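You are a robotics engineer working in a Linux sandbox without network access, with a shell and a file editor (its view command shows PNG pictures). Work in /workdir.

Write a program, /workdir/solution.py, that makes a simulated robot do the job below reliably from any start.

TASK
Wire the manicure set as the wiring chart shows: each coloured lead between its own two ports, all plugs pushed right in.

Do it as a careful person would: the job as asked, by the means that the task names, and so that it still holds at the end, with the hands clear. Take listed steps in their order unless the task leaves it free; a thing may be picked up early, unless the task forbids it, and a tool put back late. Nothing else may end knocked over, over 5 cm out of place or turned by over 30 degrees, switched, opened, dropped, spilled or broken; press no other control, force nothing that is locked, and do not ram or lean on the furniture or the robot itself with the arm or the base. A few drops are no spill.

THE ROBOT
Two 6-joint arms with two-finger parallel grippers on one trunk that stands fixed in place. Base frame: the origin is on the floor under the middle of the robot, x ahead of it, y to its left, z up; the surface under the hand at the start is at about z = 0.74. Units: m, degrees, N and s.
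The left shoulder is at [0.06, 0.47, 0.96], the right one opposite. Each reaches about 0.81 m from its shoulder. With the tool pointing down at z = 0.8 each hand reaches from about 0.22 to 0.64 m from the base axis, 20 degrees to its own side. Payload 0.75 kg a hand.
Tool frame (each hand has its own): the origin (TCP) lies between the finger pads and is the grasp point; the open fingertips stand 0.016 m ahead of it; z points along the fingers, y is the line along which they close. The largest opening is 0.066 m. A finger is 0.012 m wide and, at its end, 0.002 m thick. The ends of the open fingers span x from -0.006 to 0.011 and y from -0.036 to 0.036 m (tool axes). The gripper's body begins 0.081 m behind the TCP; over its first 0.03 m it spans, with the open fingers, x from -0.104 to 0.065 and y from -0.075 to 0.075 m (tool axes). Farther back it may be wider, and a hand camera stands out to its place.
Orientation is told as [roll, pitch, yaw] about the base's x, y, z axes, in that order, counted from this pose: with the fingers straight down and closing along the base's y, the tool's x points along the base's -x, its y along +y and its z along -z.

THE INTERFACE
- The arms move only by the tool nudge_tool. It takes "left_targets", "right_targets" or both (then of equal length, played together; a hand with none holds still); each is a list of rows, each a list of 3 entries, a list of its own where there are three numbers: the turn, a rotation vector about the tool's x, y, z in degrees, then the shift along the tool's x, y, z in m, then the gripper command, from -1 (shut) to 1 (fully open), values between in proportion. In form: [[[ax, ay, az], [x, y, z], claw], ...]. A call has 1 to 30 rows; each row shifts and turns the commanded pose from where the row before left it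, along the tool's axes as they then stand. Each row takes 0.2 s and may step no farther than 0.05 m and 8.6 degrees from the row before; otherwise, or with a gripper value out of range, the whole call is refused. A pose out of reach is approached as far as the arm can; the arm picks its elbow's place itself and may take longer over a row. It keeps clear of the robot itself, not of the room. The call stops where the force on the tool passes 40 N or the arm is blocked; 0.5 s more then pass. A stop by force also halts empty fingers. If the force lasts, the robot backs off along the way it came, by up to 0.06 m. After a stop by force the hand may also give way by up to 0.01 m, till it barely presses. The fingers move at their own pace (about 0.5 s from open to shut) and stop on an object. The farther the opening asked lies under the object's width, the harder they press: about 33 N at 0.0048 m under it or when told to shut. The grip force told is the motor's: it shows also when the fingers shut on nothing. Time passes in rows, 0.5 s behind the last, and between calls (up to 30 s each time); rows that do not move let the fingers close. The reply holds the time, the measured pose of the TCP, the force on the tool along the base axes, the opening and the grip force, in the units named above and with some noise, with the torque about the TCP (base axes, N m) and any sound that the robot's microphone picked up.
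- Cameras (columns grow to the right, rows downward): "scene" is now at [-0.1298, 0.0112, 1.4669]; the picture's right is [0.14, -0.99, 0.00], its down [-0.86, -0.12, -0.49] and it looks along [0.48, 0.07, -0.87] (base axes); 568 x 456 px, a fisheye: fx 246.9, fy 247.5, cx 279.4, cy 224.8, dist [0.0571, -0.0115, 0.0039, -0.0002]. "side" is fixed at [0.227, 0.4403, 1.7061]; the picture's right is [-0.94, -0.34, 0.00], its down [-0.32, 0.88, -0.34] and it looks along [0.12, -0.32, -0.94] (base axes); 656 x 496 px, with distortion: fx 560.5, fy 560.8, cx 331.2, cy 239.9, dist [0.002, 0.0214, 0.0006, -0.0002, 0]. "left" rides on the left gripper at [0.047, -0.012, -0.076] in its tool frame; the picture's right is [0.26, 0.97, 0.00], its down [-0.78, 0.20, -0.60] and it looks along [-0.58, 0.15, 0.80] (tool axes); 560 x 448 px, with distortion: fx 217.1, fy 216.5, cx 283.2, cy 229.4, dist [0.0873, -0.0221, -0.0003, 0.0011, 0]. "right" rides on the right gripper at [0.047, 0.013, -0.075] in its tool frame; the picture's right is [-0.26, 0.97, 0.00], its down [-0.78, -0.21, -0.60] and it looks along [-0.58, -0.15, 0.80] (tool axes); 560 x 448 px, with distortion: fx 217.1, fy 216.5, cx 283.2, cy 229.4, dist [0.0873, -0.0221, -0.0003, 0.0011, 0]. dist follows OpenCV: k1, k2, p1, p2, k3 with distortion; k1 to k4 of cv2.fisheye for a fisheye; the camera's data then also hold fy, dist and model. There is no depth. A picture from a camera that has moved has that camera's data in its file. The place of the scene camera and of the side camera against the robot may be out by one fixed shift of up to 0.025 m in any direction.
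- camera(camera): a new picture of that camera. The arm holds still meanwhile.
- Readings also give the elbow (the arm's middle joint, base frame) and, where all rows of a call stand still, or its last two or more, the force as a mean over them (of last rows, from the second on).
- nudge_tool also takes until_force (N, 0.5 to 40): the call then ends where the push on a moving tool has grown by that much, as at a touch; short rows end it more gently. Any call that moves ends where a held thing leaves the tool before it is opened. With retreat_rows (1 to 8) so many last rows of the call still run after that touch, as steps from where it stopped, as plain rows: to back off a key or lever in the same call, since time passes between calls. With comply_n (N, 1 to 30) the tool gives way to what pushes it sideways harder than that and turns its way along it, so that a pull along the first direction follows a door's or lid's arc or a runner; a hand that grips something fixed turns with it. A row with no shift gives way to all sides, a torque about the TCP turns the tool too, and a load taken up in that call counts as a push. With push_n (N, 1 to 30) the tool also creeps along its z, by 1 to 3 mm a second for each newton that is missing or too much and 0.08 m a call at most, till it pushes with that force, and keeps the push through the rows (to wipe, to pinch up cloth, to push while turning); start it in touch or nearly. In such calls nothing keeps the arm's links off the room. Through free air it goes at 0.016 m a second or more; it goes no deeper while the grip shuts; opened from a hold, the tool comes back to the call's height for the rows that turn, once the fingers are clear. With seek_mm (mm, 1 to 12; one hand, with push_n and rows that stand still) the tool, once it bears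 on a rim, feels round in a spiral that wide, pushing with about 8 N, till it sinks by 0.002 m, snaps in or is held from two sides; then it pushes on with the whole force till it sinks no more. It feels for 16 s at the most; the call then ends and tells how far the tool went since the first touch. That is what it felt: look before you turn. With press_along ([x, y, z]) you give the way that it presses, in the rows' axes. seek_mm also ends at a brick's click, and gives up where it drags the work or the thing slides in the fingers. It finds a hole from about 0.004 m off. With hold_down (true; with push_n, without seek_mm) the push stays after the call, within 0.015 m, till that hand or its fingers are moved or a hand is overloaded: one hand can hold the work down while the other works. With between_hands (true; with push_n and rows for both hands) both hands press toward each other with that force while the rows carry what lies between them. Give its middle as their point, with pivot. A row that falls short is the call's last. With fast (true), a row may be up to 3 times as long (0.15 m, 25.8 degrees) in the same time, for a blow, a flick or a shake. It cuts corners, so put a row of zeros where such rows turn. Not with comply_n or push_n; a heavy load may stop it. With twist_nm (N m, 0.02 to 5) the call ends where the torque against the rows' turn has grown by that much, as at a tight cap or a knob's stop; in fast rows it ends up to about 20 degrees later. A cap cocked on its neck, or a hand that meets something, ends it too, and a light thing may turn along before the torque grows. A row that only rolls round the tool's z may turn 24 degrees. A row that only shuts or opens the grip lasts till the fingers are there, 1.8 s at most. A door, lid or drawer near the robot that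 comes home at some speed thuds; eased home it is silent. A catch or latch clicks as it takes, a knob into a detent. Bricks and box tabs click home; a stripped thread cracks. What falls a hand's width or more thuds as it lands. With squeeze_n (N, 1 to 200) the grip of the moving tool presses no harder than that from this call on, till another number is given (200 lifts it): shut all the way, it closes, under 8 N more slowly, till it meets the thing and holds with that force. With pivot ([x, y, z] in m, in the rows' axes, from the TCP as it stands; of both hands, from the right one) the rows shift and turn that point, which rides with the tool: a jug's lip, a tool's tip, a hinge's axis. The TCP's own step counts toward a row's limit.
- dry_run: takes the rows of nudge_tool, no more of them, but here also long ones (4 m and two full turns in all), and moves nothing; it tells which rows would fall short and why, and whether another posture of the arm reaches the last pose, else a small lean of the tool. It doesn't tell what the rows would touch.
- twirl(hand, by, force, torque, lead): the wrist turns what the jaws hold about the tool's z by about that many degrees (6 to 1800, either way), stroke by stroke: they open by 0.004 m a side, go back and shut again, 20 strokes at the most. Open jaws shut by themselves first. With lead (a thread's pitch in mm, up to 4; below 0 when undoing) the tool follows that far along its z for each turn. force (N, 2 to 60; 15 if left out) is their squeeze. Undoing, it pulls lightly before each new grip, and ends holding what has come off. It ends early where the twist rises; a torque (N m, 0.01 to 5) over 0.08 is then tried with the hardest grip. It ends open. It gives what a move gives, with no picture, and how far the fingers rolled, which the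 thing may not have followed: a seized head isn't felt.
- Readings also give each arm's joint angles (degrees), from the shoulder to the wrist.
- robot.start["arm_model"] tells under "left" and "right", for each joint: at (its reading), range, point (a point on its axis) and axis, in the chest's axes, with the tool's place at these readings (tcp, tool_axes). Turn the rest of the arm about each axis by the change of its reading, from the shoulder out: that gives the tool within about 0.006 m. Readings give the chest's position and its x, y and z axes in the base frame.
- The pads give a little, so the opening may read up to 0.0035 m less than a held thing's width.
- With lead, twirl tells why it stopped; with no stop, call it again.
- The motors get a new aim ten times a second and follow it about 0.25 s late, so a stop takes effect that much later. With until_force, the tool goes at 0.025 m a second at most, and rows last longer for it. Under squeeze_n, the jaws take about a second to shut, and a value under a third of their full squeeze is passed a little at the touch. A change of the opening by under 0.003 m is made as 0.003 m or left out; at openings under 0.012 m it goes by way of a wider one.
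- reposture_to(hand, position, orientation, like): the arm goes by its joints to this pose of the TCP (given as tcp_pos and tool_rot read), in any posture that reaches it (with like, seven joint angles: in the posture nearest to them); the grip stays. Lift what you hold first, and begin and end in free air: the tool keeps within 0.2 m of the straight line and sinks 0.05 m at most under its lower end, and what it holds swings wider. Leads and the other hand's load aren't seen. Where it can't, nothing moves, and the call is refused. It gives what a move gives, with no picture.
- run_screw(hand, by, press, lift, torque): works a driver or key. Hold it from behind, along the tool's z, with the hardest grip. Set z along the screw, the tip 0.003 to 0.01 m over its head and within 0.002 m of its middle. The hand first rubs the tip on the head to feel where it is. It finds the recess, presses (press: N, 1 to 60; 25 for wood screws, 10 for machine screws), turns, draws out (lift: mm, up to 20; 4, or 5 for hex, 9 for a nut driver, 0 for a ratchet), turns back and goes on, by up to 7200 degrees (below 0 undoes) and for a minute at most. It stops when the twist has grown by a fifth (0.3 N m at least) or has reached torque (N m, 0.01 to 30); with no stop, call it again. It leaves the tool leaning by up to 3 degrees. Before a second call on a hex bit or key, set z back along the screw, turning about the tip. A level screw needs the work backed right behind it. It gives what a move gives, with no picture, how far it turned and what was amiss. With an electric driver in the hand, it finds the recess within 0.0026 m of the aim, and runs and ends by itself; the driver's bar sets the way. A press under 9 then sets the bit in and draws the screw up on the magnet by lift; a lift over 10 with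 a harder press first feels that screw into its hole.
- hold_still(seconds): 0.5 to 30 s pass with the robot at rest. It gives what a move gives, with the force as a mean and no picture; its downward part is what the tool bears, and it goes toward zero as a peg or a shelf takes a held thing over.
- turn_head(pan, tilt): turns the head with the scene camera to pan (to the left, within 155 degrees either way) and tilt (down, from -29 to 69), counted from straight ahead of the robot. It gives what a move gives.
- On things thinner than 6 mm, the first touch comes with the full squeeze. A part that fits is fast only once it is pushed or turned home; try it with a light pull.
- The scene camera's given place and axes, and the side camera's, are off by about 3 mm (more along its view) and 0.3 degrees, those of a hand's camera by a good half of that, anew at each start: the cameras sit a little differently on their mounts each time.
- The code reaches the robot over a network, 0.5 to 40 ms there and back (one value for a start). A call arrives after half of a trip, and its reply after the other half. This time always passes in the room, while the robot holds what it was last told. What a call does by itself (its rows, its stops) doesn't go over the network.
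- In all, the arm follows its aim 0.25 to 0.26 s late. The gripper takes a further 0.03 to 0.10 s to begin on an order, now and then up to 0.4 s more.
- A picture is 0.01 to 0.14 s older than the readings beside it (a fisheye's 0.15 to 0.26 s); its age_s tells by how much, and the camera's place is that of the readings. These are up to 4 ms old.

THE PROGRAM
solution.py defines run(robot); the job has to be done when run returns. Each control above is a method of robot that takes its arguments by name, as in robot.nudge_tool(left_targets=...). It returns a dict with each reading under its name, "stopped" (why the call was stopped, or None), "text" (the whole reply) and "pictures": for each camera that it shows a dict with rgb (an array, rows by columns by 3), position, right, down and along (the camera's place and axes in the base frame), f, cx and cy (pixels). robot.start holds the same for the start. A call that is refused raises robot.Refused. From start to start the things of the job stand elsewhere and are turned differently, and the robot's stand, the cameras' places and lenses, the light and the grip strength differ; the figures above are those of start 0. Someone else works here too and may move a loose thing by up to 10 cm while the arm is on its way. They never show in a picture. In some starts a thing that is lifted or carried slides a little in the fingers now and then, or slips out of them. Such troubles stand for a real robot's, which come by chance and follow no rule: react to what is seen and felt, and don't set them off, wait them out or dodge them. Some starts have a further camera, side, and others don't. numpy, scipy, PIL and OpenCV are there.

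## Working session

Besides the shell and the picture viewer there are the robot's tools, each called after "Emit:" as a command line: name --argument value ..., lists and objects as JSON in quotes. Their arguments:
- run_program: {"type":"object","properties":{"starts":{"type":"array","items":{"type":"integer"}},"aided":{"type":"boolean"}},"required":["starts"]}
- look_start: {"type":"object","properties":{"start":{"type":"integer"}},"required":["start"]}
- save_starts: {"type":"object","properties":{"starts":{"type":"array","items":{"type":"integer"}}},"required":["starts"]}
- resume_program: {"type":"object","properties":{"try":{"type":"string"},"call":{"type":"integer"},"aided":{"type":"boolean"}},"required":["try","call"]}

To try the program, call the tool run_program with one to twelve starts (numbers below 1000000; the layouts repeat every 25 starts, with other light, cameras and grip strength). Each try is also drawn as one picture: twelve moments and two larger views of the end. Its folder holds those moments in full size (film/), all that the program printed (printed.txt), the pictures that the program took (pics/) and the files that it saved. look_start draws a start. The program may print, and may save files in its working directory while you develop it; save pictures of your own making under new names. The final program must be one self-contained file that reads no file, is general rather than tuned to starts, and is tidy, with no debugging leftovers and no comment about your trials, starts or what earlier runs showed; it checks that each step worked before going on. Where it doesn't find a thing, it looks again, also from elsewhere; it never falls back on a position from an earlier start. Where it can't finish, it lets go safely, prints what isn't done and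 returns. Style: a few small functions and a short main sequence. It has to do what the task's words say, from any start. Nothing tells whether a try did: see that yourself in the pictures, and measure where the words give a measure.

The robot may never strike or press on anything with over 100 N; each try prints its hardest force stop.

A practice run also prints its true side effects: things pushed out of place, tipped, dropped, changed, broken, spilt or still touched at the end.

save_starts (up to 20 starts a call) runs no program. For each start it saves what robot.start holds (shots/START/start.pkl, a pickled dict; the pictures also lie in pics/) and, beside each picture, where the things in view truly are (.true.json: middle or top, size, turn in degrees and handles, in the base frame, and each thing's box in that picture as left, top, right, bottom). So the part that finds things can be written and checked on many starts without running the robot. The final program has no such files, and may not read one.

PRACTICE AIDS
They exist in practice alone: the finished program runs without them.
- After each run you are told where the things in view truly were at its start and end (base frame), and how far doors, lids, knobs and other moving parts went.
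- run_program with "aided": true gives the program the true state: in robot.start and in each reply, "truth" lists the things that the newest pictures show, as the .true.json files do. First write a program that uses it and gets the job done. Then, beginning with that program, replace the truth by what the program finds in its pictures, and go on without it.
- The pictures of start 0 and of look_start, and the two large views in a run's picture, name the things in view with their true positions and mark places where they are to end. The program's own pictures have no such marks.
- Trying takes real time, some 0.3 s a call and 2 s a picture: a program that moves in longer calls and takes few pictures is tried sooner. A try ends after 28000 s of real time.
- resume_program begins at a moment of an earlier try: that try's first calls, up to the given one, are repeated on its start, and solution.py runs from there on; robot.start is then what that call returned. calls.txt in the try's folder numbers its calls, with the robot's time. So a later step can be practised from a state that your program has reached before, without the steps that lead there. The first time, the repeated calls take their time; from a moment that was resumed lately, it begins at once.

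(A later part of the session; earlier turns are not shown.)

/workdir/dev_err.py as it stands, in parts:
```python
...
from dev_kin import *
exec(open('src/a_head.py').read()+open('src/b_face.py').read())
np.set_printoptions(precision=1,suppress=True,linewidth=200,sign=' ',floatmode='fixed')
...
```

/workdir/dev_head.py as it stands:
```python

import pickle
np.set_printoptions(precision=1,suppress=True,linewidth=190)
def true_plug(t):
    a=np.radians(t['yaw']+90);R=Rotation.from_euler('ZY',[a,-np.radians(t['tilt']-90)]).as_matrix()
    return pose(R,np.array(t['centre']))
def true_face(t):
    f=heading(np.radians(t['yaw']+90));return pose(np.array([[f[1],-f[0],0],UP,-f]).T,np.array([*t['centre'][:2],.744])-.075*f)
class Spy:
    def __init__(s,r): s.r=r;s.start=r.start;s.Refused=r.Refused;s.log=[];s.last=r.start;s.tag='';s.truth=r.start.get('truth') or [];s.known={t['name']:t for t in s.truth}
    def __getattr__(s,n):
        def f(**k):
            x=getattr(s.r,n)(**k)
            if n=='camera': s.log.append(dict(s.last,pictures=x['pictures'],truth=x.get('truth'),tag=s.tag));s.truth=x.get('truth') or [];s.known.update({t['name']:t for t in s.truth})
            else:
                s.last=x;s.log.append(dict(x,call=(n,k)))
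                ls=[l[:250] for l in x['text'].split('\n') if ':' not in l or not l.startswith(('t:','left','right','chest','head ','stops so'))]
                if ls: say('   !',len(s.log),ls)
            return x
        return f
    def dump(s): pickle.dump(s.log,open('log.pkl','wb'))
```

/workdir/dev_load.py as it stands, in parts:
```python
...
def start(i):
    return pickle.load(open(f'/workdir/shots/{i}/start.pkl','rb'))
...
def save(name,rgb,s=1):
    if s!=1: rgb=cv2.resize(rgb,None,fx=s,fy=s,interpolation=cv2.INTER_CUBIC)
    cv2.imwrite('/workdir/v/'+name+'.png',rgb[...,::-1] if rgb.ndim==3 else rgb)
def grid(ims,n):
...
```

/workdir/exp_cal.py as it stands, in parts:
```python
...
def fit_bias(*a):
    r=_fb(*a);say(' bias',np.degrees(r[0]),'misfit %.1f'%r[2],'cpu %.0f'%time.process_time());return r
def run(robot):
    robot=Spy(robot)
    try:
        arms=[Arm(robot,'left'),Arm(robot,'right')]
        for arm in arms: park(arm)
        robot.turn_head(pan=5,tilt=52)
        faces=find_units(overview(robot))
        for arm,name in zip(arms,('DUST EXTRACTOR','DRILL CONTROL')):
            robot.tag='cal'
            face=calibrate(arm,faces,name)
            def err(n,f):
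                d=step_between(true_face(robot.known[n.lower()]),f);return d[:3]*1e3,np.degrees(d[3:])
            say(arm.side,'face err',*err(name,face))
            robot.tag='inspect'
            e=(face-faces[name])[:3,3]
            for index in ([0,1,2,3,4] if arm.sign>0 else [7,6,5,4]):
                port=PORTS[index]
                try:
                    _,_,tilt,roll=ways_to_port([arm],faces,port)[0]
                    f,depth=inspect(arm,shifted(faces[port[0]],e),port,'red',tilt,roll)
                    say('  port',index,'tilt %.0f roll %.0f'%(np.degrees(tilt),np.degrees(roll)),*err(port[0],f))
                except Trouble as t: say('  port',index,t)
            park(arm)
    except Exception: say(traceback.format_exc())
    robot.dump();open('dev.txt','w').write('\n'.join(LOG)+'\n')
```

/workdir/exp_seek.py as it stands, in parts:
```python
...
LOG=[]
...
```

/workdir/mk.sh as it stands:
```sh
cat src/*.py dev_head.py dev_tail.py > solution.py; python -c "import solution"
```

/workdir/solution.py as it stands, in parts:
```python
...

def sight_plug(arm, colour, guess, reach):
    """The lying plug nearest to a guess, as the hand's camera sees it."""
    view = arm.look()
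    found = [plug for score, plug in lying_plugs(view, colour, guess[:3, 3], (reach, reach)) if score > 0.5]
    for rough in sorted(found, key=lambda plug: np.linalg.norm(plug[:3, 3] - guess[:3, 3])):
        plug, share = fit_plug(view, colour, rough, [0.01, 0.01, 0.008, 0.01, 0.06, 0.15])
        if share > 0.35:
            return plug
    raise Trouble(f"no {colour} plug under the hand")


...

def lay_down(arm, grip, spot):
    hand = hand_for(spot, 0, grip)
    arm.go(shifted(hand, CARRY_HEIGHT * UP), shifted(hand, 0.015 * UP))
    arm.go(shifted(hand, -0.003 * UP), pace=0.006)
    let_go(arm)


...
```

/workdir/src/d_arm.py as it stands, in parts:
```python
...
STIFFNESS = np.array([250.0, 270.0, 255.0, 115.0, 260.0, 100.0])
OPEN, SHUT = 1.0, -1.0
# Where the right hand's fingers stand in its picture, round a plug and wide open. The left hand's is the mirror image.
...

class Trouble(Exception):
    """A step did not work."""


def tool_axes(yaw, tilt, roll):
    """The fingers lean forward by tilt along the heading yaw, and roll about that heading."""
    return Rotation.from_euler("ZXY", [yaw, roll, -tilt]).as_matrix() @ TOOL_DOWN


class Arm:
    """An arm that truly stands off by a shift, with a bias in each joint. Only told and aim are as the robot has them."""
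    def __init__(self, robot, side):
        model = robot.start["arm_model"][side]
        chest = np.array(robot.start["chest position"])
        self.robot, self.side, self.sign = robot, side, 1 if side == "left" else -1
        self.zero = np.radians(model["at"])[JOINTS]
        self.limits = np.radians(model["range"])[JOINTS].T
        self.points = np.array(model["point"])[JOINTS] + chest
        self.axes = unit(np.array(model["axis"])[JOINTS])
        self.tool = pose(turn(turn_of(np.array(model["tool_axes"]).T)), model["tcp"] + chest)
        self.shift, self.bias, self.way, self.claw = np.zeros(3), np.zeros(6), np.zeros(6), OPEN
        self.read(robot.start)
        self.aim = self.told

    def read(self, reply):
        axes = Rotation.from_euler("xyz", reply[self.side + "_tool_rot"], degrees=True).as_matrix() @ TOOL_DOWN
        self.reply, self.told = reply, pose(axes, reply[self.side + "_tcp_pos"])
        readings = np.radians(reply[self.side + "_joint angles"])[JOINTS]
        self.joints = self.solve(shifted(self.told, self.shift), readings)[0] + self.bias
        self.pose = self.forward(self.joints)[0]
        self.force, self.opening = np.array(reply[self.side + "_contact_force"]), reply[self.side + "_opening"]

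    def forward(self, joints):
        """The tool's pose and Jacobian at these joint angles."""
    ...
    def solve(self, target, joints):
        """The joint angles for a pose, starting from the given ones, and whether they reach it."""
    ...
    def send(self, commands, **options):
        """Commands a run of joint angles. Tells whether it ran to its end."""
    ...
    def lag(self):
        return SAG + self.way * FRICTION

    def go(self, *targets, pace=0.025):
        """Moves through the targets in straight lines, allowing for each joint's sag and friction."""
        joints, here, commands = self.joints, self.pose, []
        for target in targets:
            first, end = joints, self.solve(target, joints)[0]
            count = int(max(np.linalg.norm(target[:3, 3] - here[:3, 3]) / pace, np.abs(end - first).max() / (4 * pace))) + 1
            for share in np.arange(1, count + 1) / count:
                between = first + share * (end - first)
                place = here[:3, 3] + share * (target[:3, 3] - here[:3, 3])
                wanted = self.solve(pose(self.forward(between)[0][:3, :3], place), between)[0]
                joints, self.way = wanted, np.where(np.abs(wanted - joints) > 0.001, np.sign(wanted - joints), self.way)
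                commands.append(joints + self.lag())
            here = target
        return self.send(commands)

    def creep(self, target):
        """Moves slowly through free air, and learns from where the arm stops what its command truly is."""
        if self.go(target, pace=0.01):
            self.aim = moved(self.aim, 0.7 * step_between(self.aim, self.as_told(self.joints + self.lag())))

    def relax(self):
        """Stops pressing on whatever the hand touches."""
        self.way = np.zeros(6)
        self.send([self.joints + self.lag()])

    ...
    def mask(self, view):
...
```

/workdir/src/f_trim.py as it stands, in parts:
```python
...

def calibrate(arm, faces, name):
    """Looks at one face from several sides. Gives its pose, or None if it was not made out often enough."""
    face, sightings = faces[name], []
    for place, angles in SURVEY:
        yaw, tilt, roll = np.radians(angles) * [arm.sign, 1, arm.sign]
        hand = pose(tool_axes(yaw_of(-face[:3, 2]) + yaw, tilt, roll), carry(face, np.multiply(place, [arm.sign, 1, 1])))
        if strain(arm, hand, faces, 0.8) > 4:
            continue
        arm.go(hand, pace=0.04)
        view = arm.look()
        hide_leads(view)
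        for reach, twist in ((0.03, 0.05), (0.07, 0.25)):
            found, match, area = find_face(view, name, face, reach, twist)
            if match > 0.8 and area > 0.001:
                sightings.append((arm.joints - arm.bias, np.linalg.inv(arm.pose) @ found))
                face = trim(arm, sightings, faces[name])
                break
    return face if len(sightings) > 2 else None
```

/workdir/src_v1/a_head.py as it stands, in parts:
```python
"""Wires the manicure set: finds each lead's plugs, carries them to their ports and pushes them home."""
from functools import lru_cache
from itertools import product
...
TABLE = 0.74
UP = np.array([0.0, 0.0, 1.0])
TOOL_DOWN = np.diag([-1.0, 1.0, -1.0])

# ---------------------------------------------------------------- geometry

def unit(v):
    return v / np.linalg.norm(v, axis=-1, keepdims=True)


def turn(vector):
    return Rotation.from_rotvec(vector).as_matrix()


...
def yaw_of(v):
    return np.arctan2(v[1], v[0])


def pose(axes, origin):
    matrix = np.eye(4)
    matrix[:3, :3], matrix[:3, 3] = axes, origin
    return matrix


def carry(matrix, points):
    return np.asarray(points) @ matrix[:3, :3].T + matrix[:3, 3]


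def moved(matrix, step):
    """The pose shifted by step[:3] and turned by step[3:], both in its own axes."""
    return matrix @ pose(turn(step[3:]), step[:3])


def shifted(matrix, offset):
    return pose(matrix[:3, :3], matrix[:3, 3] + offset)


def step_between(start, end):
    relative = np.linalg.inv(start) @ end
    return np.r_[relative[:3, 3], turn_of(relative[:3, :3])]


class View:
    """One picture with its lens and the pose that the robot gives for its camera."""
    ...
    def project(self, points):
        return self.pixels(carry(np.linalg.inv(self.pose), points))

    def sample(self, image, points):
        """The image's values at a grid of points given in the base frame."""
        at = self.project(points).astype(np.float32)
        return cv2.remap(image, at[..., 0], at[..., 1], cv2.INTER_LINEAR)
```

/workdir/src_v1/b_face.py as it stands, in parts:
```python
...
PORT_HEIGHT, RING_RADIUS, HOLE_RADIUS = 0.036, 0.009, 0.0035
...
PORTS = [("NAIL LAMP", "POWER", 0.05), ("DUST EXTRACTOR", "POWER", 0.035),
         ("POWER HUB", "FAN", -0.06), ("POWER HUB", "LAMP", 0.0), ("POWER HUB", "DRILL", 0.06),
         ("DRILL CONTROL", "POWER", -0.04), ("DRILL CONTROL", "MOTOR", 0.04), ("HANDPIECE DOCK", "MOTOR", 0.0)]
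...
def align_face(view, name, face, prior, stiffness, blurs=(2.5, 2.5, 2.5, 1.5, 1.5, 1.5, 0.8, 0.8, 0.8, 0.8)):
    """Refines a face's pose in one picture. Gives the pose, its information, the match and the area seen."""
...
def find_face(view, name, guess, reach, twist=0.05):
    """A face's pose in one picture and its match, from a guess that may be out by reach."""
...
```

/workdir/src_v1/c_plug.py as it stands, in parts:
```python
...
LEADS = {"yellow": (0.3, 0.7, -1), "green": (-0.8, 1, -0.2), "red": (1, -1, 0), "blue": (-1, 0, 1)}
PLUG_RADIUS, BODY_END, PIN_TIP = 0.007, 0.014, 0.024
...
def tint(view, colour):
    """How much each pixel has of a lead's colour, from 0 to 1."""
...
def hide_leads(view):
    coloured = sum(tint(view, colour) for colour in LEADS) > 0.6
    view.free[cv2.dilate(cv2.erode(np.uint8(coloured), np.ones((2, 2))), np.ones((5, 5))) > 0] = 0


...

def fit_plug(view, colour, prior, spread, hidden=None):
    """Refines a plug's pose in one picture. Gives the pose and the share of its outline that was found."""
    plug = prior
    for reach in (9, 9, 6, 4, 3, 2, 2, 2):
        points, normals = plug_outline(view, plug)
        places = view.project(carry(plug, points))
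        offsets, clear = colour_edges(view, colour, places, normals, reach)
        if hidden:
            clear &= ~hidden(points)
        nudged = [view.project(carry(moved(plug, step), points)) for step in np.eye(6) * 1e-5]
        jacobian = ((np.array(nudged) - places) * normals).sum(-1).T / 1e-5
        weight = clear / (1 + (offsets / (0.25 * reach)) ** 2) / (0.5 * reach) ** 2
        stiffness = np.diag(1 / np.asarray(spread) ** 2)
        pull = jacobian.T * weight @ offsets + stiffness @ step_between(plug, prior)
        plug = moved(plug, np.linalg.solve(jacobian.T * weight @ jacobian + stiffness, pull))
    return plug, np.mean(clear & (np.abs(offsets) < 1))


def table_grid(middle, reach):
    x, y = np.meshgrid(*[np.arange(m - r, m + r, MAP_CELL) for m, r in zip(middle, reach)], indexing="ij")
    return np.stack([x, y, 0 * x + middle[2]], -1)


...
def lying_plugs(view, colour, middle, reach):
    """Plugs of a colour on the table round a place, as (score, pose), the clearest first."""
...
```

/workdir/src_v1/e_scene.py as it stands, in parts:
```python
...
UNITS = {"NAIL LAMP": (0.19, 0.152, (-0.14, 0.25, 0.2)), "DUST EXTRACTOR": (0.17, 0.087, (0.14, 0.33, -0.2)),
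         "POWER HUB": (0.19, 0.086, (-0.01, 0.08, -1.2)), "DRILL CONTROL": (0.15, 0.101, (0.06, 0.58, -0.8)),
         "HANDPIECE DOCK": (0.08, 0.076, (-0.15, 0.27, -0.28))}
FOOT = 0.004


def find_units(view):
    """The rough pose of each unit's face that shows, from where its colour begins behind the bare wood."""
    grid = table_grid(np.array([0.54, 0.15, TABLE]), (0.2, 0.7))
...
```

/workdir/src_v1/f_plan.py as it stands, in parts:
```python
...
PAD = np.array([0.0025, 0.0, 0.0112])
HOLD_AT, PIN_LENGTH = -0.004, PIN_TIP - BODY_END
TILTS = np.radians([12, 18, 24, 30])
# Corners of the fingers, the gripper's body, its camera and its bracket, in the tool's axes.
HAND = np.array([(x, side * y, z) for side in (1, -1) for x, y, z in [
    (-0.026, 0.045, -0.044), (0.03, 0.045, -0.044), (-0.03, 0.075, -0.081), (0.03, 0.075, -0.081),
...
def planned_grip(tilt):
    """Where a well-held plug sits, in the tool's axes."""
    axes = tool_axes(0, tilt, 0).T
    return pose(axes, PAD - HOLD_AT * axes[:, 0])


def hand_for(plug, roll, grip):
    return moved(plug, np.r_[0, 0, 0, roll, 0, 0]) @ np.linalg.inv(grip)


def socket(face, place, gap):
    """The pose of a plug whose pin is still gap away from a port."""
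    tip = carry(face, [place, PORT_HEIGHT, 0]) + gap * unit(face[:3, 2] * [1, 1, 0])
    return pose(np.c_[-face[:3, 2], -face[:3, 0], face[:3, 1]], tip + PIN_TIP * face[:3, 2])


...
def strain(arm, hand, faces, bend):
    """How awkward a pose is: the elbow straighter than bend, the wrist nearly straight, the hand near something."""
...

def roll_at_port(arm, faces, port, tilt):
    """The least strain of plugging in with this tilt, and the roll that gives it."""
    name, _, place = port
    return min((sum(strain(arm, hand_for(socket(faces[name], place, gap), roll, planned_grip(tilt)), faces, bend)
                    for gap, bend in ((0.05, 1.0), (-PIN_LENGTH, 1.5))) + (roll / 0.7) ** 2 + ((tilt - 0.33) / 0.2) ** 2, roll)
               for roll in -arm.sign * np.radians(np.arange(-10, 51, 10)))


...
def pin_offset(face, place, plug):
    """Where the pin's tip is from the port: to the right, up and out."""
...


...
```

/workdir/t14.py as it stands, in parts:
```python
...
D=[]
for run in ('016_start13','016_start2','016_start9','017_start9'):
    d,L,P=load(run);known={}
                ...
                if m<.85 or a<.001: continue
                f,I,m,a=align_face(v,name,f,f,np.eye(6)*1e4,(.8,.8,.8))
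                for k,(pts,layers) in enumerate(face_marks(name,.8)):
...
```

View /workdir/v/g1.png

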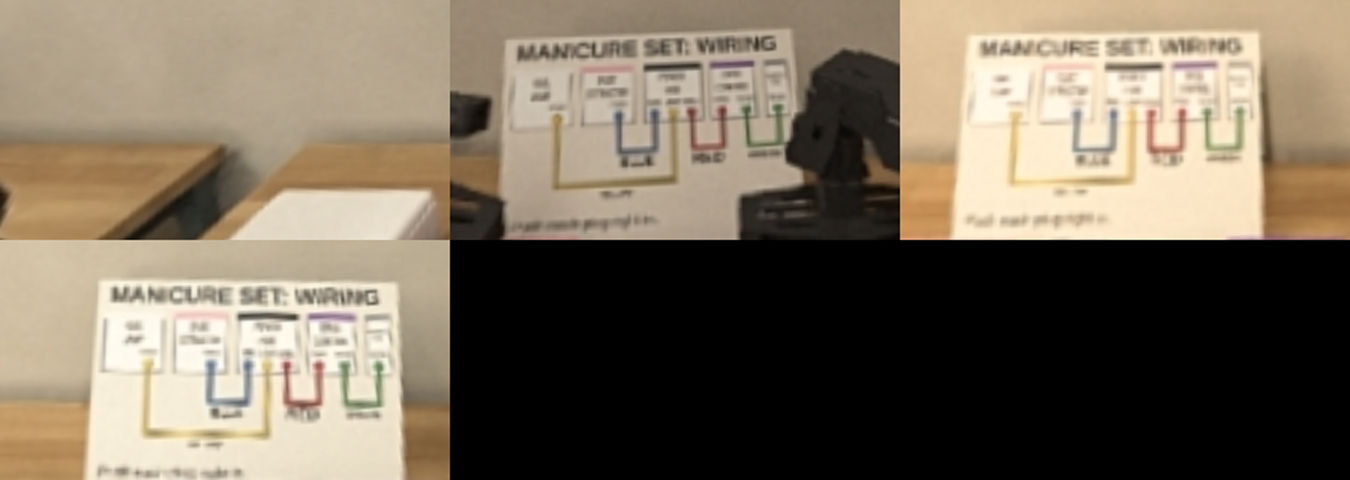

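```bash
cd /workdir; python3 - <<'EOF'
s=open('src/e_scene.py').read()
s=s.replace('''FOOT = 0.004
''','''FOOT = 0.004
HEAD_POSES = [(5, 52), (15, 44), (-5, 58)]
# The way that each ink on the chart departs from the paper, in log red/green and log blue/green.
INKS = {"yellow": (0.2, -1.0), "green": (-0.8, -0.6), "red": (1.0, 0.1), "blue": (-0.65, 0.75)}
''')
s+='''

def overviews(robot):
    """Pictures of the scene that show all units, each with their faces, from one head pose after another."""
    for pan, tilt in HEAD_POSES:
        robot.turn_head(pan=pan, tilt=tilt)
        view = View(robot.camera(camera="scene")["pictures"]["scene"])
        faces = find_units(view)
        if len(faces) == len(UNITS):
            yield view, faces
    raise Trouble("the units or the chart cannot be made out")


def read_chart(view, faces):
    """The lead's colour for each port, from the upright strokes on the chart behind the hub, or None."""
    left, up = np.meshgrid(np.arange(0.35, -0.35, -0.002), np.arange(0.08, 0.32, 0.002))
    sheet = view.sample(np.float32(view.rgb), faces["POWER HUB"][:3, 3] + np.dstack([0.2 + up / 4, left, up]))
    sheet = np.log(cv2.blur(sheet, (1, 7)) + 4)
    ink = sheet - cv2.morphologyEx(sheet, cv2.MORPH_CLOSE, np.ones((1, 7)))
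    strength = cv2.blur(ink[..., ::2] - ink[..., 1:2], (3, 1)) @ unit(np.array(list(INKS.values()))).T
    strongest, votes = strength.max(-1), Counter()
    for row, peaks in enumerate((strongest == cv2.dilate(strongest, np.ones((1, 9)))) & (strongest > 0.08)):
        columns = np.sort(sorted(np.flatnonzero(peaks), key=lambda column: -strongest[row, column])[:len(PORTS)])
        wiring = tuple(list(INKS)[strength[row, column].argmax()] for column in columns)
        if all(wiring.count(colour) == 2 for colour in INKS):
            votes[wiring] += 1
    return next((wiring for wiring, count in votes.most_common(1) if count > 4), None)


def in_front(plug, faces):
    places = [(carry(np.linalg.inv(face), plug[:3, 3]), UNITS[name][0]) for name, face in faces.items()]
    return all(out > 0.008 or abs(across) > width / 2 + 0.01 for (across, _, out), width in places)


def loose_plugs(views, faces, colour, count):
    """The likeliest plugs of a colour that lie in front of the units, from left to right."""
    middle, plugs = np.array([0.42, 0.15, TABLE + PLUG_RADIUS]), []
    found = [item for view in views for item in lying_plugs(view, colour, middle, (0.24, 0.6))]
    for _, plug in sorted(found, key=lambda item: -item[0]):
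        if in_front(plug, faces) and all(distance(plug, other) > 0.025 for other in plugs):
            plugs.append(plug)
    return sorted(plugs[:count], key=lambda plug: -plug[1, 3])
'''
open('src/e_scene.py','w').write(s)

s=open('src/a_head.py').read()
s=s.replace("from functools","from collections import Counter\nfrom functools")
s=s.replace('''def step_between(''','''def distance(one, other):
    return np.linalg.norm(one[:3, 3] - other[:3, 3])


def step_between(''')
s=s.replace('''

# ---------------------------------------------------------------- geometry
''','''

class Trouble(Exception):
    """A step did not work."""


# ---------------------------------------------------------------- geometry
''')
open('src/a_head.py','w').write(s)

s=open('src/d_arm.py').read()
s=s.replace('''class Trouble(Exception):
    """A step did not work."""


''','')
s=s.replace("np.linalg.norm(target[:3, 3] - here[:3, 3]) / pace","distance(target, here) / pace")
s=s.replace('''        self.aim = self.told

''','''        self.aim, self.held = self.told, None
        self.eye = carry(np.linalg.inv(self.told), robot.start["pictures"][side]["position"])

''',1)
s=s.replace('''        self.force, self.opening = np.array(reply[self.side + "_contact_force"]), reply[self.side + "_opening"]
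''','''        self.opening = reply[self.side + "_opening"]

    def holds_plug(self):
        return self.claw == SHUT and 0.01 < self.opening < 0.015
''')
s=s.replace("OPEN, SHUT = 1.0, -1.0","OPEN, AJAR, SHUT = 1.0, 0.0, -1.0")
open('src/d_arm.py','w').write(s)

s=open('src/f_plan.py').read()
a=s.index("def roll_at_port");s=s[:a]+'''def roll_at_port(arm, faces, port, grip):
    """The least strain of plugging in with this grip, and the roll that gives it."""
    name, _, place = port
    return min((sum(strain(arm, hand_for(socket(faces[name], place, gap), roll, grip), faces, bend)
                    for gap, bend in ((0.05, 1.0), (-PIN_LENGTH, 1.5))) + (roll / 0.7) ** 2, roll)
               for roll in -arm.sign * np.radians(np.arange(-10, 41, 10)))


def roll_at_table(arm, faces, plug, tilt):
    """The least strain of taking a lying plug with this tilt, and the roll that gives it."""
    return min((strain(arm, hand_for(plug, roll, planned_grip(tilt)), faces, 0.9) + (roll / 0.12) ** 2, roll)
               for roll in np.radians([0, -7, 7, -14, 14]))


def easiest(ways, what):
    """The (arm, tilt) of the least strain."""
    way = min(ways, key=ways.get)
    if ways[way] > 40:
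        raise Trouble(f"the {what} is out of reach")
    return way


def ways_to_port(arms, faces, port):
    """The strain of plugging in, for each (arm, tilt)."""
    return {(arm, tilt): roll_at_port(arm, faces, port, planned_grip(tilt))[0] + ((tilt - 0.33) / 0.2) ** 2
            for arm, tilt in product(arms, TILTS)}


def ways_to_plug(arms, faces, plug):
    """The strain of taking a lying plug, for each (arm, tilt)."""
    return {(arm, tilt): roll_at_table(arm, faces, plug, tilt)[0] + ((tilt - 0.25) / 0.5) ** 2
            for arm, tilt in product(arms, [*np.radians([-12, 0]), *TILTS])}


def route(arms, faces, to_port, plug):
    """The (arm, tilt) that takes a plug and the one that plugs it in. Where they differ, it is laid down between."""
    to_plug = ways_to_plug(arms, faces, plug)
    direct = {way: to_port[way] + to_plug[way] for way in to_port}
    taker, plugger = easiest(to_plug, "plug"), easiest(to_port, "port")
    if min(direct.values()) < to_plug[taker] + to_port[plugger] + RELAY_STRAIN:
        return (min(direct, key=direct.get),) * 2
    return taker, plugger


def free_spot(view, faces, port, ways):
    """A place on the table near a port, clear of leads, that both ways reach."""
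    def trouble(spot):
        clutter = sum(view.sample(tint(view, colour), table_grid(spot[:3, 3], (0.04, 0.024))).mean() for colour in LEADS)
        return 40 * clutter + sum(roll_at_table(arm, faces, spot, tilt)[0] for arm, tilt in ways)

    name, _, place = port
    spots = [(socket(faces[name], place + aside, gap), aside) for aside in np.arange(-0.15, 0.16, 0.03) for gap in (0.05, 0.08, 0.11)]
    spots = [(shifted(spot, (TABLE + PLUG_RADIUS - spot[2, 3]) * UP), (aside / 0.12) ** 2) for spot, aside in spots]
    return min(spots, key=lambda item: trouble(item[0]) + item[1])[0]
'''
s=s.replace("TILTS = np.radians([12, 18, 24, 30])\n","TILTS = np.radians([12, 18, 24, 30])\nRELAY_STRAIN = 4\n")
open('src/f_plan.py','w').write(s)
EOF
cat > src/g_take.py <<'EOF'


# ---------------------------------------------------------------- taking a plug and laying it down

CARRY_HEIGHT = 0.055


def park(arm):
    rest = pose(TOOL_DOWN, [0.28, 0.5 * arm.sign, 0.93])
    if distance(arm.pose, rest) > 0.03:
        arm.claw = OPEN
        arm.go(shifted(arm.pose, max(0.86 - arm.pose[2, 3], 0) * UP), rest, pace=0.04)


def hover(arm, faces, plug, tilt, height):
    """The hand's pose at a height over a lying plug, drawn back so that the joints keep their way as it comes down."""
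    cost, roll = roll_at_table(arm, faces, plug, tilt)
    if cost > 40:
        raise Trouble("the plug is out of reach")
    back = UP - 0.25 * unit((plug[:3, 3] - arm.points[1]) * [1, 1, 0]) - 0.15 * plug[:3, 0]
    return shifted(hand_for(plug, roll, planned_grip(tilt)), height * back)


def scan_table(arms, faces, port):
    """Pictures of the table on both sides of a port, from the hands."""
    views, (name, _, place) = [], port
    for aside in (-0.24, -0.08, 0.08, 0.24):
        spot = socket(faces[name], place + aside, 0.16)
        arm = arms[0] if spot[1, 3] > 0 else arms[1]
        hand = shifted(hand_for(spot, 0, planned_grip(0)), 0.13 * UP)
        if strain(arm, hand, faces, 0.8) < 4:
            arm.go(hand, pace=0.04)
            views.append(arm.look())
            park(arm)
    return views


def sight_plug(arm, faces, colour, guess, reach):
    """The lying plug nearest to a guess, as the hand's camera sees it."""
    view = arm.look()
    found = [plug for score, plug in lying_plugs(view, colour, guess[:3, 3], (reach, reach)) if score > 0.5]
    for rough in sorted(found, key=lambda plug: distance(plug, guess)):
        rough[2, 3] = TABLE + PLUG_RADIUS
        plug, share = fit_plug(view, colour, rough, [0.01, 0.01, 0.002, 0.01, 0.04, 0.15])
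        if share > 0.35 and in_front(plug, faces):
            return plug
    raise Trouble(f"there is no {colour} plug under the hand")


def see_grip(arm, view, colour):
    """Measures where the held plug sits in the tool's axes."""
    def behind_finger(points):
        return (points[:, 0] > -0.006) & (points[:, 1] * arm.sign < -0.003)

    starts = [moved(arm.pose @ arm.held, [slide, 0, 0, 0, 0, 0]) for slide in (0, -0.006, 0.006)]
    fits = [fit_plug(view, colour, start, [0.004, 0.002, 0.003, 0.01, 0.12, 0.02], behind_finger) for start in starts]
    plug, share = max(fits[1:] + [(fits[0][0], fits[0][1] + 0.03)], key=lambda fit: fit[1])
    if share < 0.25 or not arm.holds_plug():
        raise Trouble(f"the {colour} plug is not in the fingers")
    arm.held = np.linalg.inv(arm.pose) @ plug


def close_on(arm, colour, tilt):
    arm.grip(SHUT)
    arm.held = planned_grip(tilt)
    if not arm.holds_plug():
        raise Trouble(f"the fingers did not close on the {colour} plug")


def take(arm, faces, colour, plug, tilt):
    """Picks up the plug that the hand is over."""
    arm.claw = AJAR
    arm.go(hover(arm, faces, plug, tilt, 0.055))
    arm.creep(hover(arm, faces, plug, tilt, 0.03))
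    plug = sight_plug(arm, faces, colour, plug, 0.02)
    arm.creep(hover(arm, faces, plug, tilt, 0.014))
    arm.go(shifted(hover(arm, faces, plug, tilt, 0), -0.0015 * UP), pace=0.006)
    arm.origin = arm.pose
    close_on(arm, colour, tilt)
    arm.go(shifted(arm.pose, CARRY_HEIGHT * UP - 0.02 * plug[:3, 0]))
    see_grip(arm, arm.look(), colour)


def let_go(arm):
    arm.relax()
    arm.grip(AJAR)
    arm.go(shifted(arm.pose, 0.03 * UP - 0.04 * arm.pose[:3, 2] + 0.01 * arm.pose[:3, 0]))


def lay_down(arm, hand):
    arm.go(shifted(hand, CARRY_HEIGHT * UP), shifted(hand, 0.015 * UP))
    arm.go(shifted(hand, -0.002 * UP), pace=0.006)
    let_go(arm)


def stand_down(arm):
    """Puts back what the hand holds, and clears the table."""
    if arm.holds_plug() and arm.origin is not None and distance(arm.pose, arm.origin) > 0.01:
        arm.go(shifted(arm.pose, -0.03 * (arm.pose @ arm.held)[:3, 0] * [1, 1, 0]))
        lay_down(arm, arm.origin)
    elif arm.claw == SHUT:
        let_go(arm)
    park(arm)
EOF
cat > src/h_plug_in.py <<'EOF'


# ---------------------------------------------------------------- plugging in

SEATED = PIN_LENGTH - 0.002


def inspect(arm, faces, port, colour, tilt):
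    """Looks at a port from above and sets its face right. Gives how deep a plug's pin is in it, or None."""
    name, _, place = port
    roll = roll_at_port(arm, faces, port, planned_grip(tilt))[1]
    arm.claw = OPEN
    for gap, height, twist in ((0.05, 0.07, 0.05), (0.09, 0.1, 0.15)):
        arm.go(shifted(hand_for(socket(faces[name], place, gap), roll, planned_grip(tilt)), height * UP), pace=0.04)
        view = arm.look()
        hide_leads(view)
        face, match, area = find_face(view, name, faces[name], gap, twist)
        if match > 0.75 and area > 0.0008:
            faces[name] = face
            fits = [fit_plug(view, colour, socket(face, place, gap), [0.004, 0.0004, 0.0004, 0.01, 0.03, 0.03]) for gap in (-0.01, -0.003)]
            plug, share = max(fits, key=lambda fit: fit[1])
            return -pin_offset(face, place, plug)[2] if share > 0.3 else None
    raise Trouble(f"the {name.lower()} is not where it seemed to be")


class Insertion:
    """Guides a held plug into a port by the hand's camera.

    A picture gives the line of sight to the pin well, and its distance poorly; scale sets that right at a touch.
    """

    def __init__(self, arm, faces, port, colour):
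        self.arm, self.faces, self.colour, (self.name, _, self.place) = arm, faces, colour, port
        self.scale = 1.0
        cost, self.roll = roll_at_port(arm, faces, port, arm.held)
        along, _, up = carry(np.linalg.inv(arm.held), PAD)
        if cost > 40 or not -0.012 < along < 0.004 or abs(up) > 0.007:
            raise Trouble(f"the {colour} plug sits badly in the fingers")

    def grip(self):
        return shifted(self.arm.held, (self.scale - 1) * (carry(self.arm.held, [PIN_TIP, 0, 0]) - self.arm.eye))

    def hand(self, gap):
        return hand_for(socket(self.faces[self.name], self.place, gap), self.roll, self.grip())

    def offset(self):
        return pin_offset(self.faces[self.name], self.place, self.arm.pose @ self.grip())

    def rescale(self, axes):
        """Moves the pin along its line of sight till it is nearest to the port in these axes of the face."""
        eye = carry(np.linalg.inv(self.faces[self.name]) @ self.arm.pose, self.arm.eye) - [self.place, PORT_HEIGHT, 0]
        sight = (self.offset() - eye)[axes] / self.scale
        self.scale = -eye[axes] @ sight / (sight @ sight)

    def look(self, reach):
        """Measures the plug in the fingers and the face afresh. Tells whether the face was made out."""
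        view, known = self.arm.look(), self.faces[self.name]
        see_grip(self.arm, view, self.colour)
        hide_leads(view)
        corners = [(x, y * r, z * r) for x, r in ((0, 0.007), (BODY_END, 0.007), (PIN_TIP, 0.003)) for y in (-1, 1) for z in (-1, 1)]
        cv2.fillConvexPoly(view.free, cv2.convexHull(np.int32(view.project(carry(self.arm.pose @ self.arm.held, corners)))), 0)
        stiffness = np.diag(1 / np.array([0.004, 0.004, 0.004, 0.01, 0.01, 0.01]) ** 2)
        face, _, match, _ = align_face(view, self.name, known, known, stiffness)
        if match < 0.8:
            face, match, _ = find_face(view, self.name, known, reach, 0.0)
        if match > 0.75:
            self.faces[self.name] = face
        return match > 0.75

    def line_up(self, gaps):
        """Brings the pin up to the port. Tells whether it stands true."""
        self.arm.go(self.hand(gaps[0] + 0.014))
        seen = []
        for gap in gaps:
            self.arm.creep(self.hand(gap))
            seen.append(self.look(np.clip(gap / 2, 0.006, 0.02)))
            if gap < 0.025 and len(seen) > 1 and not any(seen[-2:]):
                raise Trouble(f"the {self.name.lower()} is not where it was")
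        return np.linalg.norm(self.offset()[:2]) < 0.002

    def push(self, loads):
        """Presses along the port's axis with each load in turn. Tells whether the plug snapped in."""
        arm, snapped = self.arm, False
        for load in loads:
            joints = arm.solve(self.hand(self.offset()[2] - 0.0015), arm.joints)[0]
            torques = arm.forward(joints)[1][:3].T @ -self.faces[self.name][:3, 2] * load
            arm.send([joints + self.lag + torques / STIFFNESS])
            if snapped:
                break
            snapped = "snap" in str(arm.reply.get("heard"))
        self.look(0.015)
        return snapped

    def push_home(self):
        """Pushes on, also while the unit slides back to the rail. Tells whether the plug is home."""
        for loads in [(9, 12, 15, 18, 21)] + [(18, 21, 24)] * 6:
            self.rescale([0, 1])
            before = self.arm.pose
            if np.linalg.norm(self.offset()[:2]) > 0.002 or self.offset()[2] > -0.001:
                return False
            snapped = self.push(loads)
            self.rescale([0, 1])
            if snapped or (distance(before, self.arm.pose) < 0.002 and loads[0] > 9):
                return snapped or -self.offset()[2] > SEATED
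        return False

    def run(self):
        self.arm.go(shifted(self.hand(0.075), 0.02 * UP))
        for attempt in range(6):
            if self.line_up((0.05, 0.035, 0.022, 0.013, 0.007, 0.003)[2 * bool(attempt):]):
                self.lag = self.arm.lag()
                self.push((0, 2, 4, 6))
                if self.push_home():
                    return
                self.rescale([2])
                self.scale = np.clip(self.scale, 0.94, 1.05)
        raise Trouble(f"the {self.colour} plug would not go in")


def push_further(arm, faces, port, colour, tilt, depth):
    """Takes hold of a plug that is part way in its port, and pushes it home."""
    name, _, place = port
    grasp = hand_for(socket(faces[name], place, -depth), roll_at_port(arm, faces, port, planned_grip(tilt))[1], planned_grip(tilt))
    back = -grasp[:3, 2] + 0.4 * faces[name][:3, 2]
    arm.claw, arm.origin = AJAR, None
    arm.go(shifted(grasp, 0.05 * back))
    for gap in (0.03, 0.015, 0):
        arm.creep(shifted(grasp, gap * back))
    close_on(arm, colour, tilt)
    insertion = Insertion(arm, faces, port, colour)
    insertion.look(0.01)
    insertion.lag = arm.lag()
    insertion.push_home()
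EOF
cat > src/i_main.py <<'EOF'


# ---------------------------------------------------------------- the job

# From the middle outwards, so that a leaning hand has no plugged port under it.
ORDER = [3, 2, 1, 0, 4, 5, 7, 6]
ROUNDS, ATTEMPTS = 3, 3


def prepare(robot, arms):
    """Reads the chart and calibrates both arms. Gives the lead's colour for each port."""
    wiring, faces = next((wiring, faces) for view, faces in overviews(robot) for wiring in [read_chart(view, faces)] if wiring)
    for arm, names in zip(arms, (("DUST EXTRACTOR", "POWER HUB"), ("DRILL CONTROL", "POWER HUB"))):
        if not any(calibrate(arm, faces, name) for name in names):
            raise Trouble(f"the {arm.side} hand's camera cannot make out the units")
        park(arm)
    return wiring


def make_way(arms, arm):
    for other in arms:
        if other is not arm:
            park(other)


def fetch(arms, view, faces, port, colour, plug, to_port):
    """Gets a lying plug into a hand that can plug it in, if need be by way of a better spot. Gives that (arm, tilt)."""
    for _ in range(5):
        taker, plugger = route(arms, faces, to_port, plug)
        arm, tilt = taker
        make_way(arms, arm)
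        arm.claw = OPEN
        arm.go(hover(arm, faces, plug, tilt, 0.09), pace=0.04)
        guess, plug = plug, sight_plug(arm, faces, colour, plug, 0.08)
        if distance(guess, plug) > 0.035 or guess[:3, 0] @ plug[:3, 0] < 0.9:
            continue
        take(arm, faces, colour, plug, tilt)
        if taker == plugger:
            return plugger
        plug = free_spot(view, faces, port, (taker, plugger))
        lay_down(arm, hand_for(plug, roll_at_table(arm, faces, plug, tilt)[1], arm.held))
    raise Trouble(f"the {colour} plug could not be fetched")


def wire_port(robot, arms, wiring, index, done, attempt):
    """Sees to it that one port has its plug, right in."""
    port, colour = PORTS[index], wiring[index]
    partner = next(other for other, lead in enumerate(wiring) if lead == colour and other != index)
    view, faces = next(overviews(robot))
    views = [view] if attempt < ATTEMPTS - 1 else scan_table(arms, faces, port)
    plugs = loose_plugs(views, faces, colour, 1 if partner in done else 2)
    plug = plugs[0 if index < partner else -1] if plugs else None
    to_port = ways_to_port(arms, faces, port)
    arm, tilt = route(arms, faces, to_port, plug)[1] if plugs else easiest(to_port, "port")
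    depth = inspect(arm, faces, port, colour, tilt)
    if depth is None:
        if not plugs:
            raise Trouble(f"there is no loose {colour} plug in sight")
        arm, tilt = fetch(arms, view, faces, port, colour, plug, to_port)
        Insertion(arm, faces, port, colour).run()
    elif depth < SEATED:
        push_further(arm, faces, port, colour, tilt, depth)
    else:
        return
    let_go(arm)
    if (inspect(arm, faces, port, colour, tilt) or 0) < SEATED:
        raise Trouble(f"the {colour} plug is not right in")


def wired_ports(robot, arms, wiring):
    """Looks at every port. Gives those that have their plug right in."""
    faces, wired = next(overviews(robot))[1], set()
    for index, port in enumerate(PORTS):
        arm, tilt = easiest(ways_to_port(arms, faces, port), "port")
        make_way(arms, arm)
        if (inspect(arm, faces, port, wiring[index], tilt) or 0) >= SEATED:
            wired.add(index)
    return wired


def tried(step, robot, arms, *arguments):
    """Runs a step and clears the table after it. Gives (True, its result), or (False, None) after trouble."""
    try:
        return True, step(robot, arms, *arguments)
    except (Trouble, robot.Refused) as trouble:
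        print("Trouble:", trouble)
        return False, None
    finally:
        for arm in arms:
            stand_down(arm)


def run(robot):
    arms, done = [Arm(robot, "left"), Arm(robot, "right")], set()
    for arm in arms:
        park(arm)
    ready, wiring = tried(prepare, robot, arms)
    for _ in range(ROUNDS if ready else 0):
        for index in ORDER:
            if index not in done and any(tried(wire_port, robot, arms, wiring, index, done, attempt)[0] for attempt in range(ATTEMPTS)):
                done.add(index)
        checked, wired = tried(wired_ports, robot, arms, wiring)
        done = wired if checked else done
        if len(done) == len(PORTS):
            print("All plugs are in.")
            return
    print("Not wired:", ", ".join(f"{name} {label}" for index, (name, label, _) in enumerate(PORTS) if index not in done))
EOF
python3 - <<'EOF'
s=open('/workdir/src/f_trim.py').read()
s=s.replace("Gives its pose, or None if it was not made out often enough.","Tells whether it was made out often enough.").replace("return face if len(sightings) > 2 else None","return len(sightings) > 2")
open('/workdir/src/f_trim.py','w').write(s)
s=open('/workdir/src/d_arm.py').read()
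s=s.replace("self.aim, self.held = self.told, None","self.aim, self.held, self.origin = self.told, None, None")
open('/workdir/src/d_arm.py','w').write(s)
EOF
cat > dev_tail.py <<'EOF'

# ---- development harness
import time,traceback
SPY=None;LOG=[]
def say(*a): LOG.append(' '.join(('[%s]'%' '.join('%.1f'%y for y in x)) if isinstance(x,np.ndarray) else str(x) for x in a))
def tplug(colour,near):
    ts=[t for t in SPY.truth if t['name']==colour+' plug']
    return min(ts,key=lambda t:np.linalg.norm(t['centre']-near)) if ts else None
def wrap(name,after,owner=None):
    f=getattr(owner,name) if owner else globals()[name]
    def g(*a,**k):
        if name in('sight_plug','inspect','look','take','calibrate','scan_table'):SPY.tag=name
        r=f(*a,**k)
        try:after(r,*a,**k)
        except Exception as e: say('devfail',name,repr(e))
        return r
    setattr(owner,name,g) if owner else globals().__setitem__(name,g)
def npic():return sum('call' not in r for r in SPY.log)
LAST={'share':[]}
def note(**k):
    [r for r in SPY.log if 'call' not in r][-1].update(k)
wrap('fit_plug',lambda r,*a:LAST['share'].append(r[1]))
def sh():
    s=max(LAST['share'] or [0]);LAST['share']=[];return 's%.2f'%s
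wrap('align_face',lambda r,*a:LAST.update(match=r[2],area=r[3]*1e4))
wrap('read_chart',lambda r,*a:say('chart',r))
wrap('calibrate',lambda r,arm,*a:say('cal',arm.side,r,np.degrees(arm.bias),arm.shift*1e3))
def d_sight(r,arm,faces,c,guess,reach):
    t=tplug(c,r[:3,3]);say(' sight',npic()-1,arm.side[0],r[:3,3]*1e3,'yaw %.0f pitch %.0f'%(np.degrees(yaw_of(r[:3,0])),np.degrees(r[2,0])),'moved',(r-guess)[:3,3]*1e3,sh());note(plug=r,colour=c)
wrap('sight_plug',d_sight)
def d_take(r,arm,faces,c,plug,tilt):
    d=step_between(planned_grip(tilt),arm.held);say(' took',npic()-1,arm.side,'tilt %.0f'%np.degrees(tilt),arm.opening,d[:3]*1e3,np.degrees(d[4:]),sh());note(held=arm.held,colour=c)
wrap('take',d_take)
def d_inspect(r,arm,faces,port,c,tilt):
    say(' inspect',npic()-1,arm.side[0],port[0][:5],'m%.2f a%.0f'%(LAST['match'],LAST['area']),'depth',r and round(r*1e3,1),sh());note(face=faces[port[0]],port=port,colour=c)
wrap('inspect',d_inspect)
def d_look(r,s,reach=0):
    t=tplug(s.colour,s.arm.pose[:3,3]);u=SPY.known.get(s.name.lower());true=t and u and pin_offset(true_face(u),s.place,true_plug(t))*1e3
    F=np.linalg.norm(s.arm.reply[s.arm.side+'_contact_force'])
    say('  look',npic()-1,s.offset()*1e3,*(('true',true,t['tilt']) if t and u else ()),sh(),'m%.2f a%.0f'%(LAST['match'],LAST['area']),'g',s.arm.held[:3,3]*1e3,'%.0f'%np.degrees(np.arcsin(s.arm.held[2,0])),'k%.3f F%.0f'%(s.scale,F),'r%.0f e%.0f w%.0f'%(np.degrees(s.roll),*np.degrees(s.arm.joints[[2,4]])))
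    note(face=s.faces[s.name],held=s.arm.held,colour=s.colour,port=(s.name,'',s.place),true=true)
wrap('look',d_look,Insertion)
wrap('push',lambda r,s,*a:say('  push',a[0],r),Insertion)
wrap('push_home',lambda r,s,*a:say('  home',r,s.offset()*1e3,'k%.3f'%s.scale),Insertion)
wrap('line_up',lambda r,s,*a:say('  lined',r),Insertion)
wrap('lay_down',lambda r,arm,hand:say(' laid',arm.side,hand[:3,3]*1e3))
_lk=Arm.look
def _look(arm):
    v=_lk(arm);note(bias=arm.bias,shift=arm.shift);return v
Arm.look=_look
_wp=wire_port
def wire_port(robot,arms,wiring,index,done,attempt):
    say('PORT',index,wiring[index],'attempt',attempt,'call',len(SPY.log),'pic',npic());return _wp(robot,arms,wiring,index,done,attempt)
_print=print
def print(*a): say(*a,'pic',npic()-1);_print(*a)
_run=run
def run(robot):
    global SPY
    SPY=Spy(robot);t0=time.process_time()
    try:_run(SPY)
    except Exception: say(traceback.format_exc());_print(traceback.format_exc()[-600:])
    finally:
        SPY.dump();open('dev.txt','w').write('\n'.join(LOG)+'\n');_print('cpu %.0f'%(time.process_time()-t0),'tries',sum(l.startswith('PORT') for l in LOG))
EOF
sed -i 's/l\[:250\]/l[:70]/' dev_head.py
cat > rep.py <<'EOF'
from lib import *
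import sys
def load(run):
    d=sorted(glob.glob('/workdir/runs/'+run+('' if 'start' in run else '*')))[-1];L=pickle.load(open(d+'/log.pkl','rb'))
    return d,L,[r for r in L if 'call' not in r]
def hand(d,r):
    class R: start=start(int(d.split('start')[-1])%25)
    side=list(r['pictures'])[0];A=Arm(R,side);A.bias=r.get('bias',A.bias);A.shift=r.get('shift',A.shift);A.read(r);return A,A.mask(View(r['pictures'][side]))
EOF
cat > t17.py <<'EOF'
from rep import *
import time
for run in('016_start13','016_start2','016_start9'):
    d,L,P=load(run);v=View(P[0]['pictures']['scene']);faces=find_units(v);print(read_chart(v,faces))
    class R: start=start(int(d.split('start')[-1])%25)
    arms=[Arm(R,'left'),Arm(R,'right')];w=read_chart(v,faces)
    for i,port in enumerate(PORTS):
        t=time.time();pl=loose_plugs([v],faces,w[i],2)[0 if w.index(w[i])==i else -1];tp=ways_to_port(arms,faces,port);a,b=route(arms,faces,tp,pl)
        print(i,a[0].side,np.degrees(a[1]).round(),b[0].side,np.degrees(b[1]).round(),'%.1f'%tp[b],free_spot(v,faces,port,(a,b))[:3,3] if a!=b else '','%.1fs'%(time.time()-t))
EOF
sh mk.sh; python3 t17.py
```

```text
NoneTraceback (most recent call last):
  File "/workdir/t17.py", line 8, in <module>
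    t=time.time();pl=loose_plugs([v],faces,w[i],2)[0 if w.index(w[i])==i else -1];tp=ways_to_port(arms,faces,port);a,b=route(arms,faces,tp,pl)
                                           ~^^^
TypeError: 'NoneType' object is not subscriptable
```

```bash
cd /workdir; cat > t18.py <<'EOF'
from rep import *
for run in('016_start13','016_start2','016_start9'):
    d,L,P=load(run);view=View(P[0]['pictures']['scene']);faces=find_units(view)
    left, up = np.meshgrid(np.arange(0.35, -0.35, -0.002), np.arange(0.08, 0.32, 0.002))
    sheet = view.sample(np.float32(view.rgb), faces["POWER HUB"][:3, 3] + np.dstack([0.2 + up / 4, left, up]))
    sheet = np.log(cv2.blur(sheet, (1, 7)) + 4)
    ink = sheet - cv2.morphologyEx(sheet, cv2.MORPH_CLOSE, np.ones((1, 7)))
    ch=cv2.blur(ink[..., ::2] - ink[..., 1:2], (3, 1));m=np.linalg.norm(ch,axis=-1)
    row=np.argmax((m>.08).sum(1));pk=np.flatnonzero(((m==cv2.dilate(m,np.ones((1,9))))&(m>.04))[row])
    print(row,[(c,tuple(ch[row,c].round(2).tolist())) for c in pk.tolist()].__repr__()[:600].replace('0000',''))
    print(np.c_[pk,ch[row,pk],ink[row,pk,1]].T)
EOF
python3 t18.py | grep -v '^[0-9]'
```

```text
[[102.   179.   192.   213.   229.   251.   269.  ]
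 [  0.03   0.05   0.16   0.17  -0.02  -0.04   0.06]
 [ -0.11  -0.15  -0.04  -0.03  -0.1   -0.1   -0.1 ]
 [ -0.1   -0.13  -0.44  -0.45  -0.42  -0.22  -0.4 ]]
[[123.   165.   182.   190.   203.   216.   229.   237.   254.   277.  ]
 [  0.05  -0.05   0.02  -0.04   0.03   0.23  -0.03   0.21  -0.08  -0.08]
 [ -0.15   0.07  -0.05   0.06  -0.14  -0.02  -0.03  -0.02  -0.12  -0.13]
 [ -0.15  -0.37  -0.06  -0.44  -0.14  -0.62  -0.07  -0.46  -0.32  -0.42]]
[[ 96.   162.   174.   186.   207.   223.   244.  ]
 [  0.05  -0.02   0.05   0.16   0.16  -0.03  -0.04]
 [ -0.16   0.05  -0.13  -0.04  -0.04  -0.12  -0.11]
 [ -0.25  -0.33  -0.18  -0.62  -0.55  -0.61  -0.32]]
```

```bash
cd /workdir; cat > t18.py <<'EOF'
from rep import *
ims=[]
for run in('016_start13','016_start2','016_start9'):
    d,L,P=load(run);view=View(P[0]['pictures']['scene']);faces=find_units(view)
    left, up = np.meshgrid(np.arange(0.35, -0.35, -0.002), np.arange(0.08, 0.32, 0.002))
    sheet = view.sample(np.float32(view.rgb), faces["POWER HUB"][:3, 3] + np.dstack([0.2 + up / 4, left, up]))
    sheet = np.log(cv2.blur(sheet, (1, 7)) + 4)
    ink = sheet - cv2.morphologyEx(sheet, cv2.MORPH_CLOSE, np.ones((1, 21)))
    ch=cv2.blur(ink[..., ::2] - ink[..., 1:2], (3, 1));m=np.linalg.norm(ch,axis=-1)
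    PK=(m==cv2.dilate(m,np.ones((1,9))))&(m>.06);row=np.argmax(cv2.blur(np.float32(PK.sum(1)),(1,7)));pk=np.flatnonzero(PK[row])
    print(row);print(np.c_[pk,ch[row,pk],ink[row,pk,1]].T)
    ims.append(np.uint8(np.clip(128+500*np.dstack([ch[...,0],0*m,ch[...,1]]),0,255))[::-1])
save('g1',grid(ims,2),2)
EOF
python3 t18.py
```

```text
61
[[102.   167.   179.   192.   213.   229.   251.   269.  ]
 [  0.07  -0.05   0.07   0.3    0.27  -0.07  -0.1    0.07]
 [ -0.2    0.1   -0.25  -0.02  -0.05  -0.15  -0.15  -0.11]
 [ -0.2   -0.48  -0.17  -0.67  -0.59  -0.48  -0.33  -0.48]]
40
[[122.   164.   189.   203.   216.   237.   255.   277.  ]
 [  0.04  -0.05  -0.05   0.06   0.22   0.19  -0.07  -0.08]
 [ -0.15   0.06   0.09  -0.22  -0.03  -0.02  -0.11  -0.13]
 [ -0.22  -0.51  -0.46  -0.31  -0.8   -0.58  -0.5   -0.48]]
61
[[ 96.   137.   161.   174.   186.   206.   222.   244.  ]
 [  0.08  -0.05  -0.06   0.07   0.27   0.25  -0.11  -0.08]
 [ -0.26   0.11   0.14  -0.23  -0.01  -0.02  -0.17  -0.12]
 [ -0.27  -0.68  -0.6   -0.25  -0.68  -0.77  -0.63  -0.39]]
```

```bash
cd /workdir; python3 - <<'EOF'
s=open('src/e_scene.py').read()
s=s.replace('''# The way that each ink on the chart departs from the paper, in log red/green and log blue/green.
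INKS = {"yellow": (0.2, -1.0), "green": (-0.8, -0.6), "red": (1.0, 0.1), "blue": (-0.65, 0.75)}''','''# How each ink on the chart departs from the paper, in log red/green and log blue/green.
INKS = {"yellow": (0.065, -0.22), "green": (-0.085, -0.14), "red": (0.25, -0.03), "blue": (-0.055, 0.1)}''')
a=s.index("    ink = sheet - cv2.morph");b=s.index("        if all(wiring.count")
s=s[:a]+'''    ink, inks = sheet - cv2.morphologyEx(sheet, cv2.MORPH_CLOSE, np.ones((1, 21))), np.array(list(INKS.values()))
    along = cv2.blur(ink[..., ::2] - ink[..., 1:2], (3, 1)) @ unit(inks).T
    kind, votes = along.argmax(-1), Counter()
    strength = along.max(-1) / np.linalg.norm(inks, axis=1)[kind]
    for row, peaks in enumerate((strength == cv2.dilate(strength, np.ones((1, 11)))) & (strength > 0.4)):
        columns = sorted(sorted(np.flatnonzero(peaks), key=lambda column: -strength[row, column])[:len(PORTS)])
        wiring = tuple(list(INKS)[kind[row, column]] for column in columns)
'''+s[b:]
open('src/e_scene.py','w').write(s)
EOF
sed -i 's/^import time$/import time\n_C=Counter\nclass Counter(_C):\n    def most_common(s,n): print(_C.most_common(s,3));return _C.most_common(s,n)\nimport lib;lib.Counter=Counter/' t17.py; sh mk.sh; python3 t17.py
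```

```text
[(('yellow', 'blue', 'blue', 'yellow', 'red', 'red', 'green', 'green'), 1)]
None
[(('yellow', 'blue', 'blue', 'yellow', 'red', 'red', 'green', 'green'), 1)]Traceback (most recent call last):
  File "/workdir/t17.py", line 12, in <module>
    t=time.time();pl=loose_plugs([v],faces,w[i],2)[0 if w.index(w[i])==i else -1];tp=ways_to_port(arms,faces,port);a,b=route(arms,faces,tp,pl)
                                           ~^^^
TypeError: 'NoneType' object is not subscriptable
```

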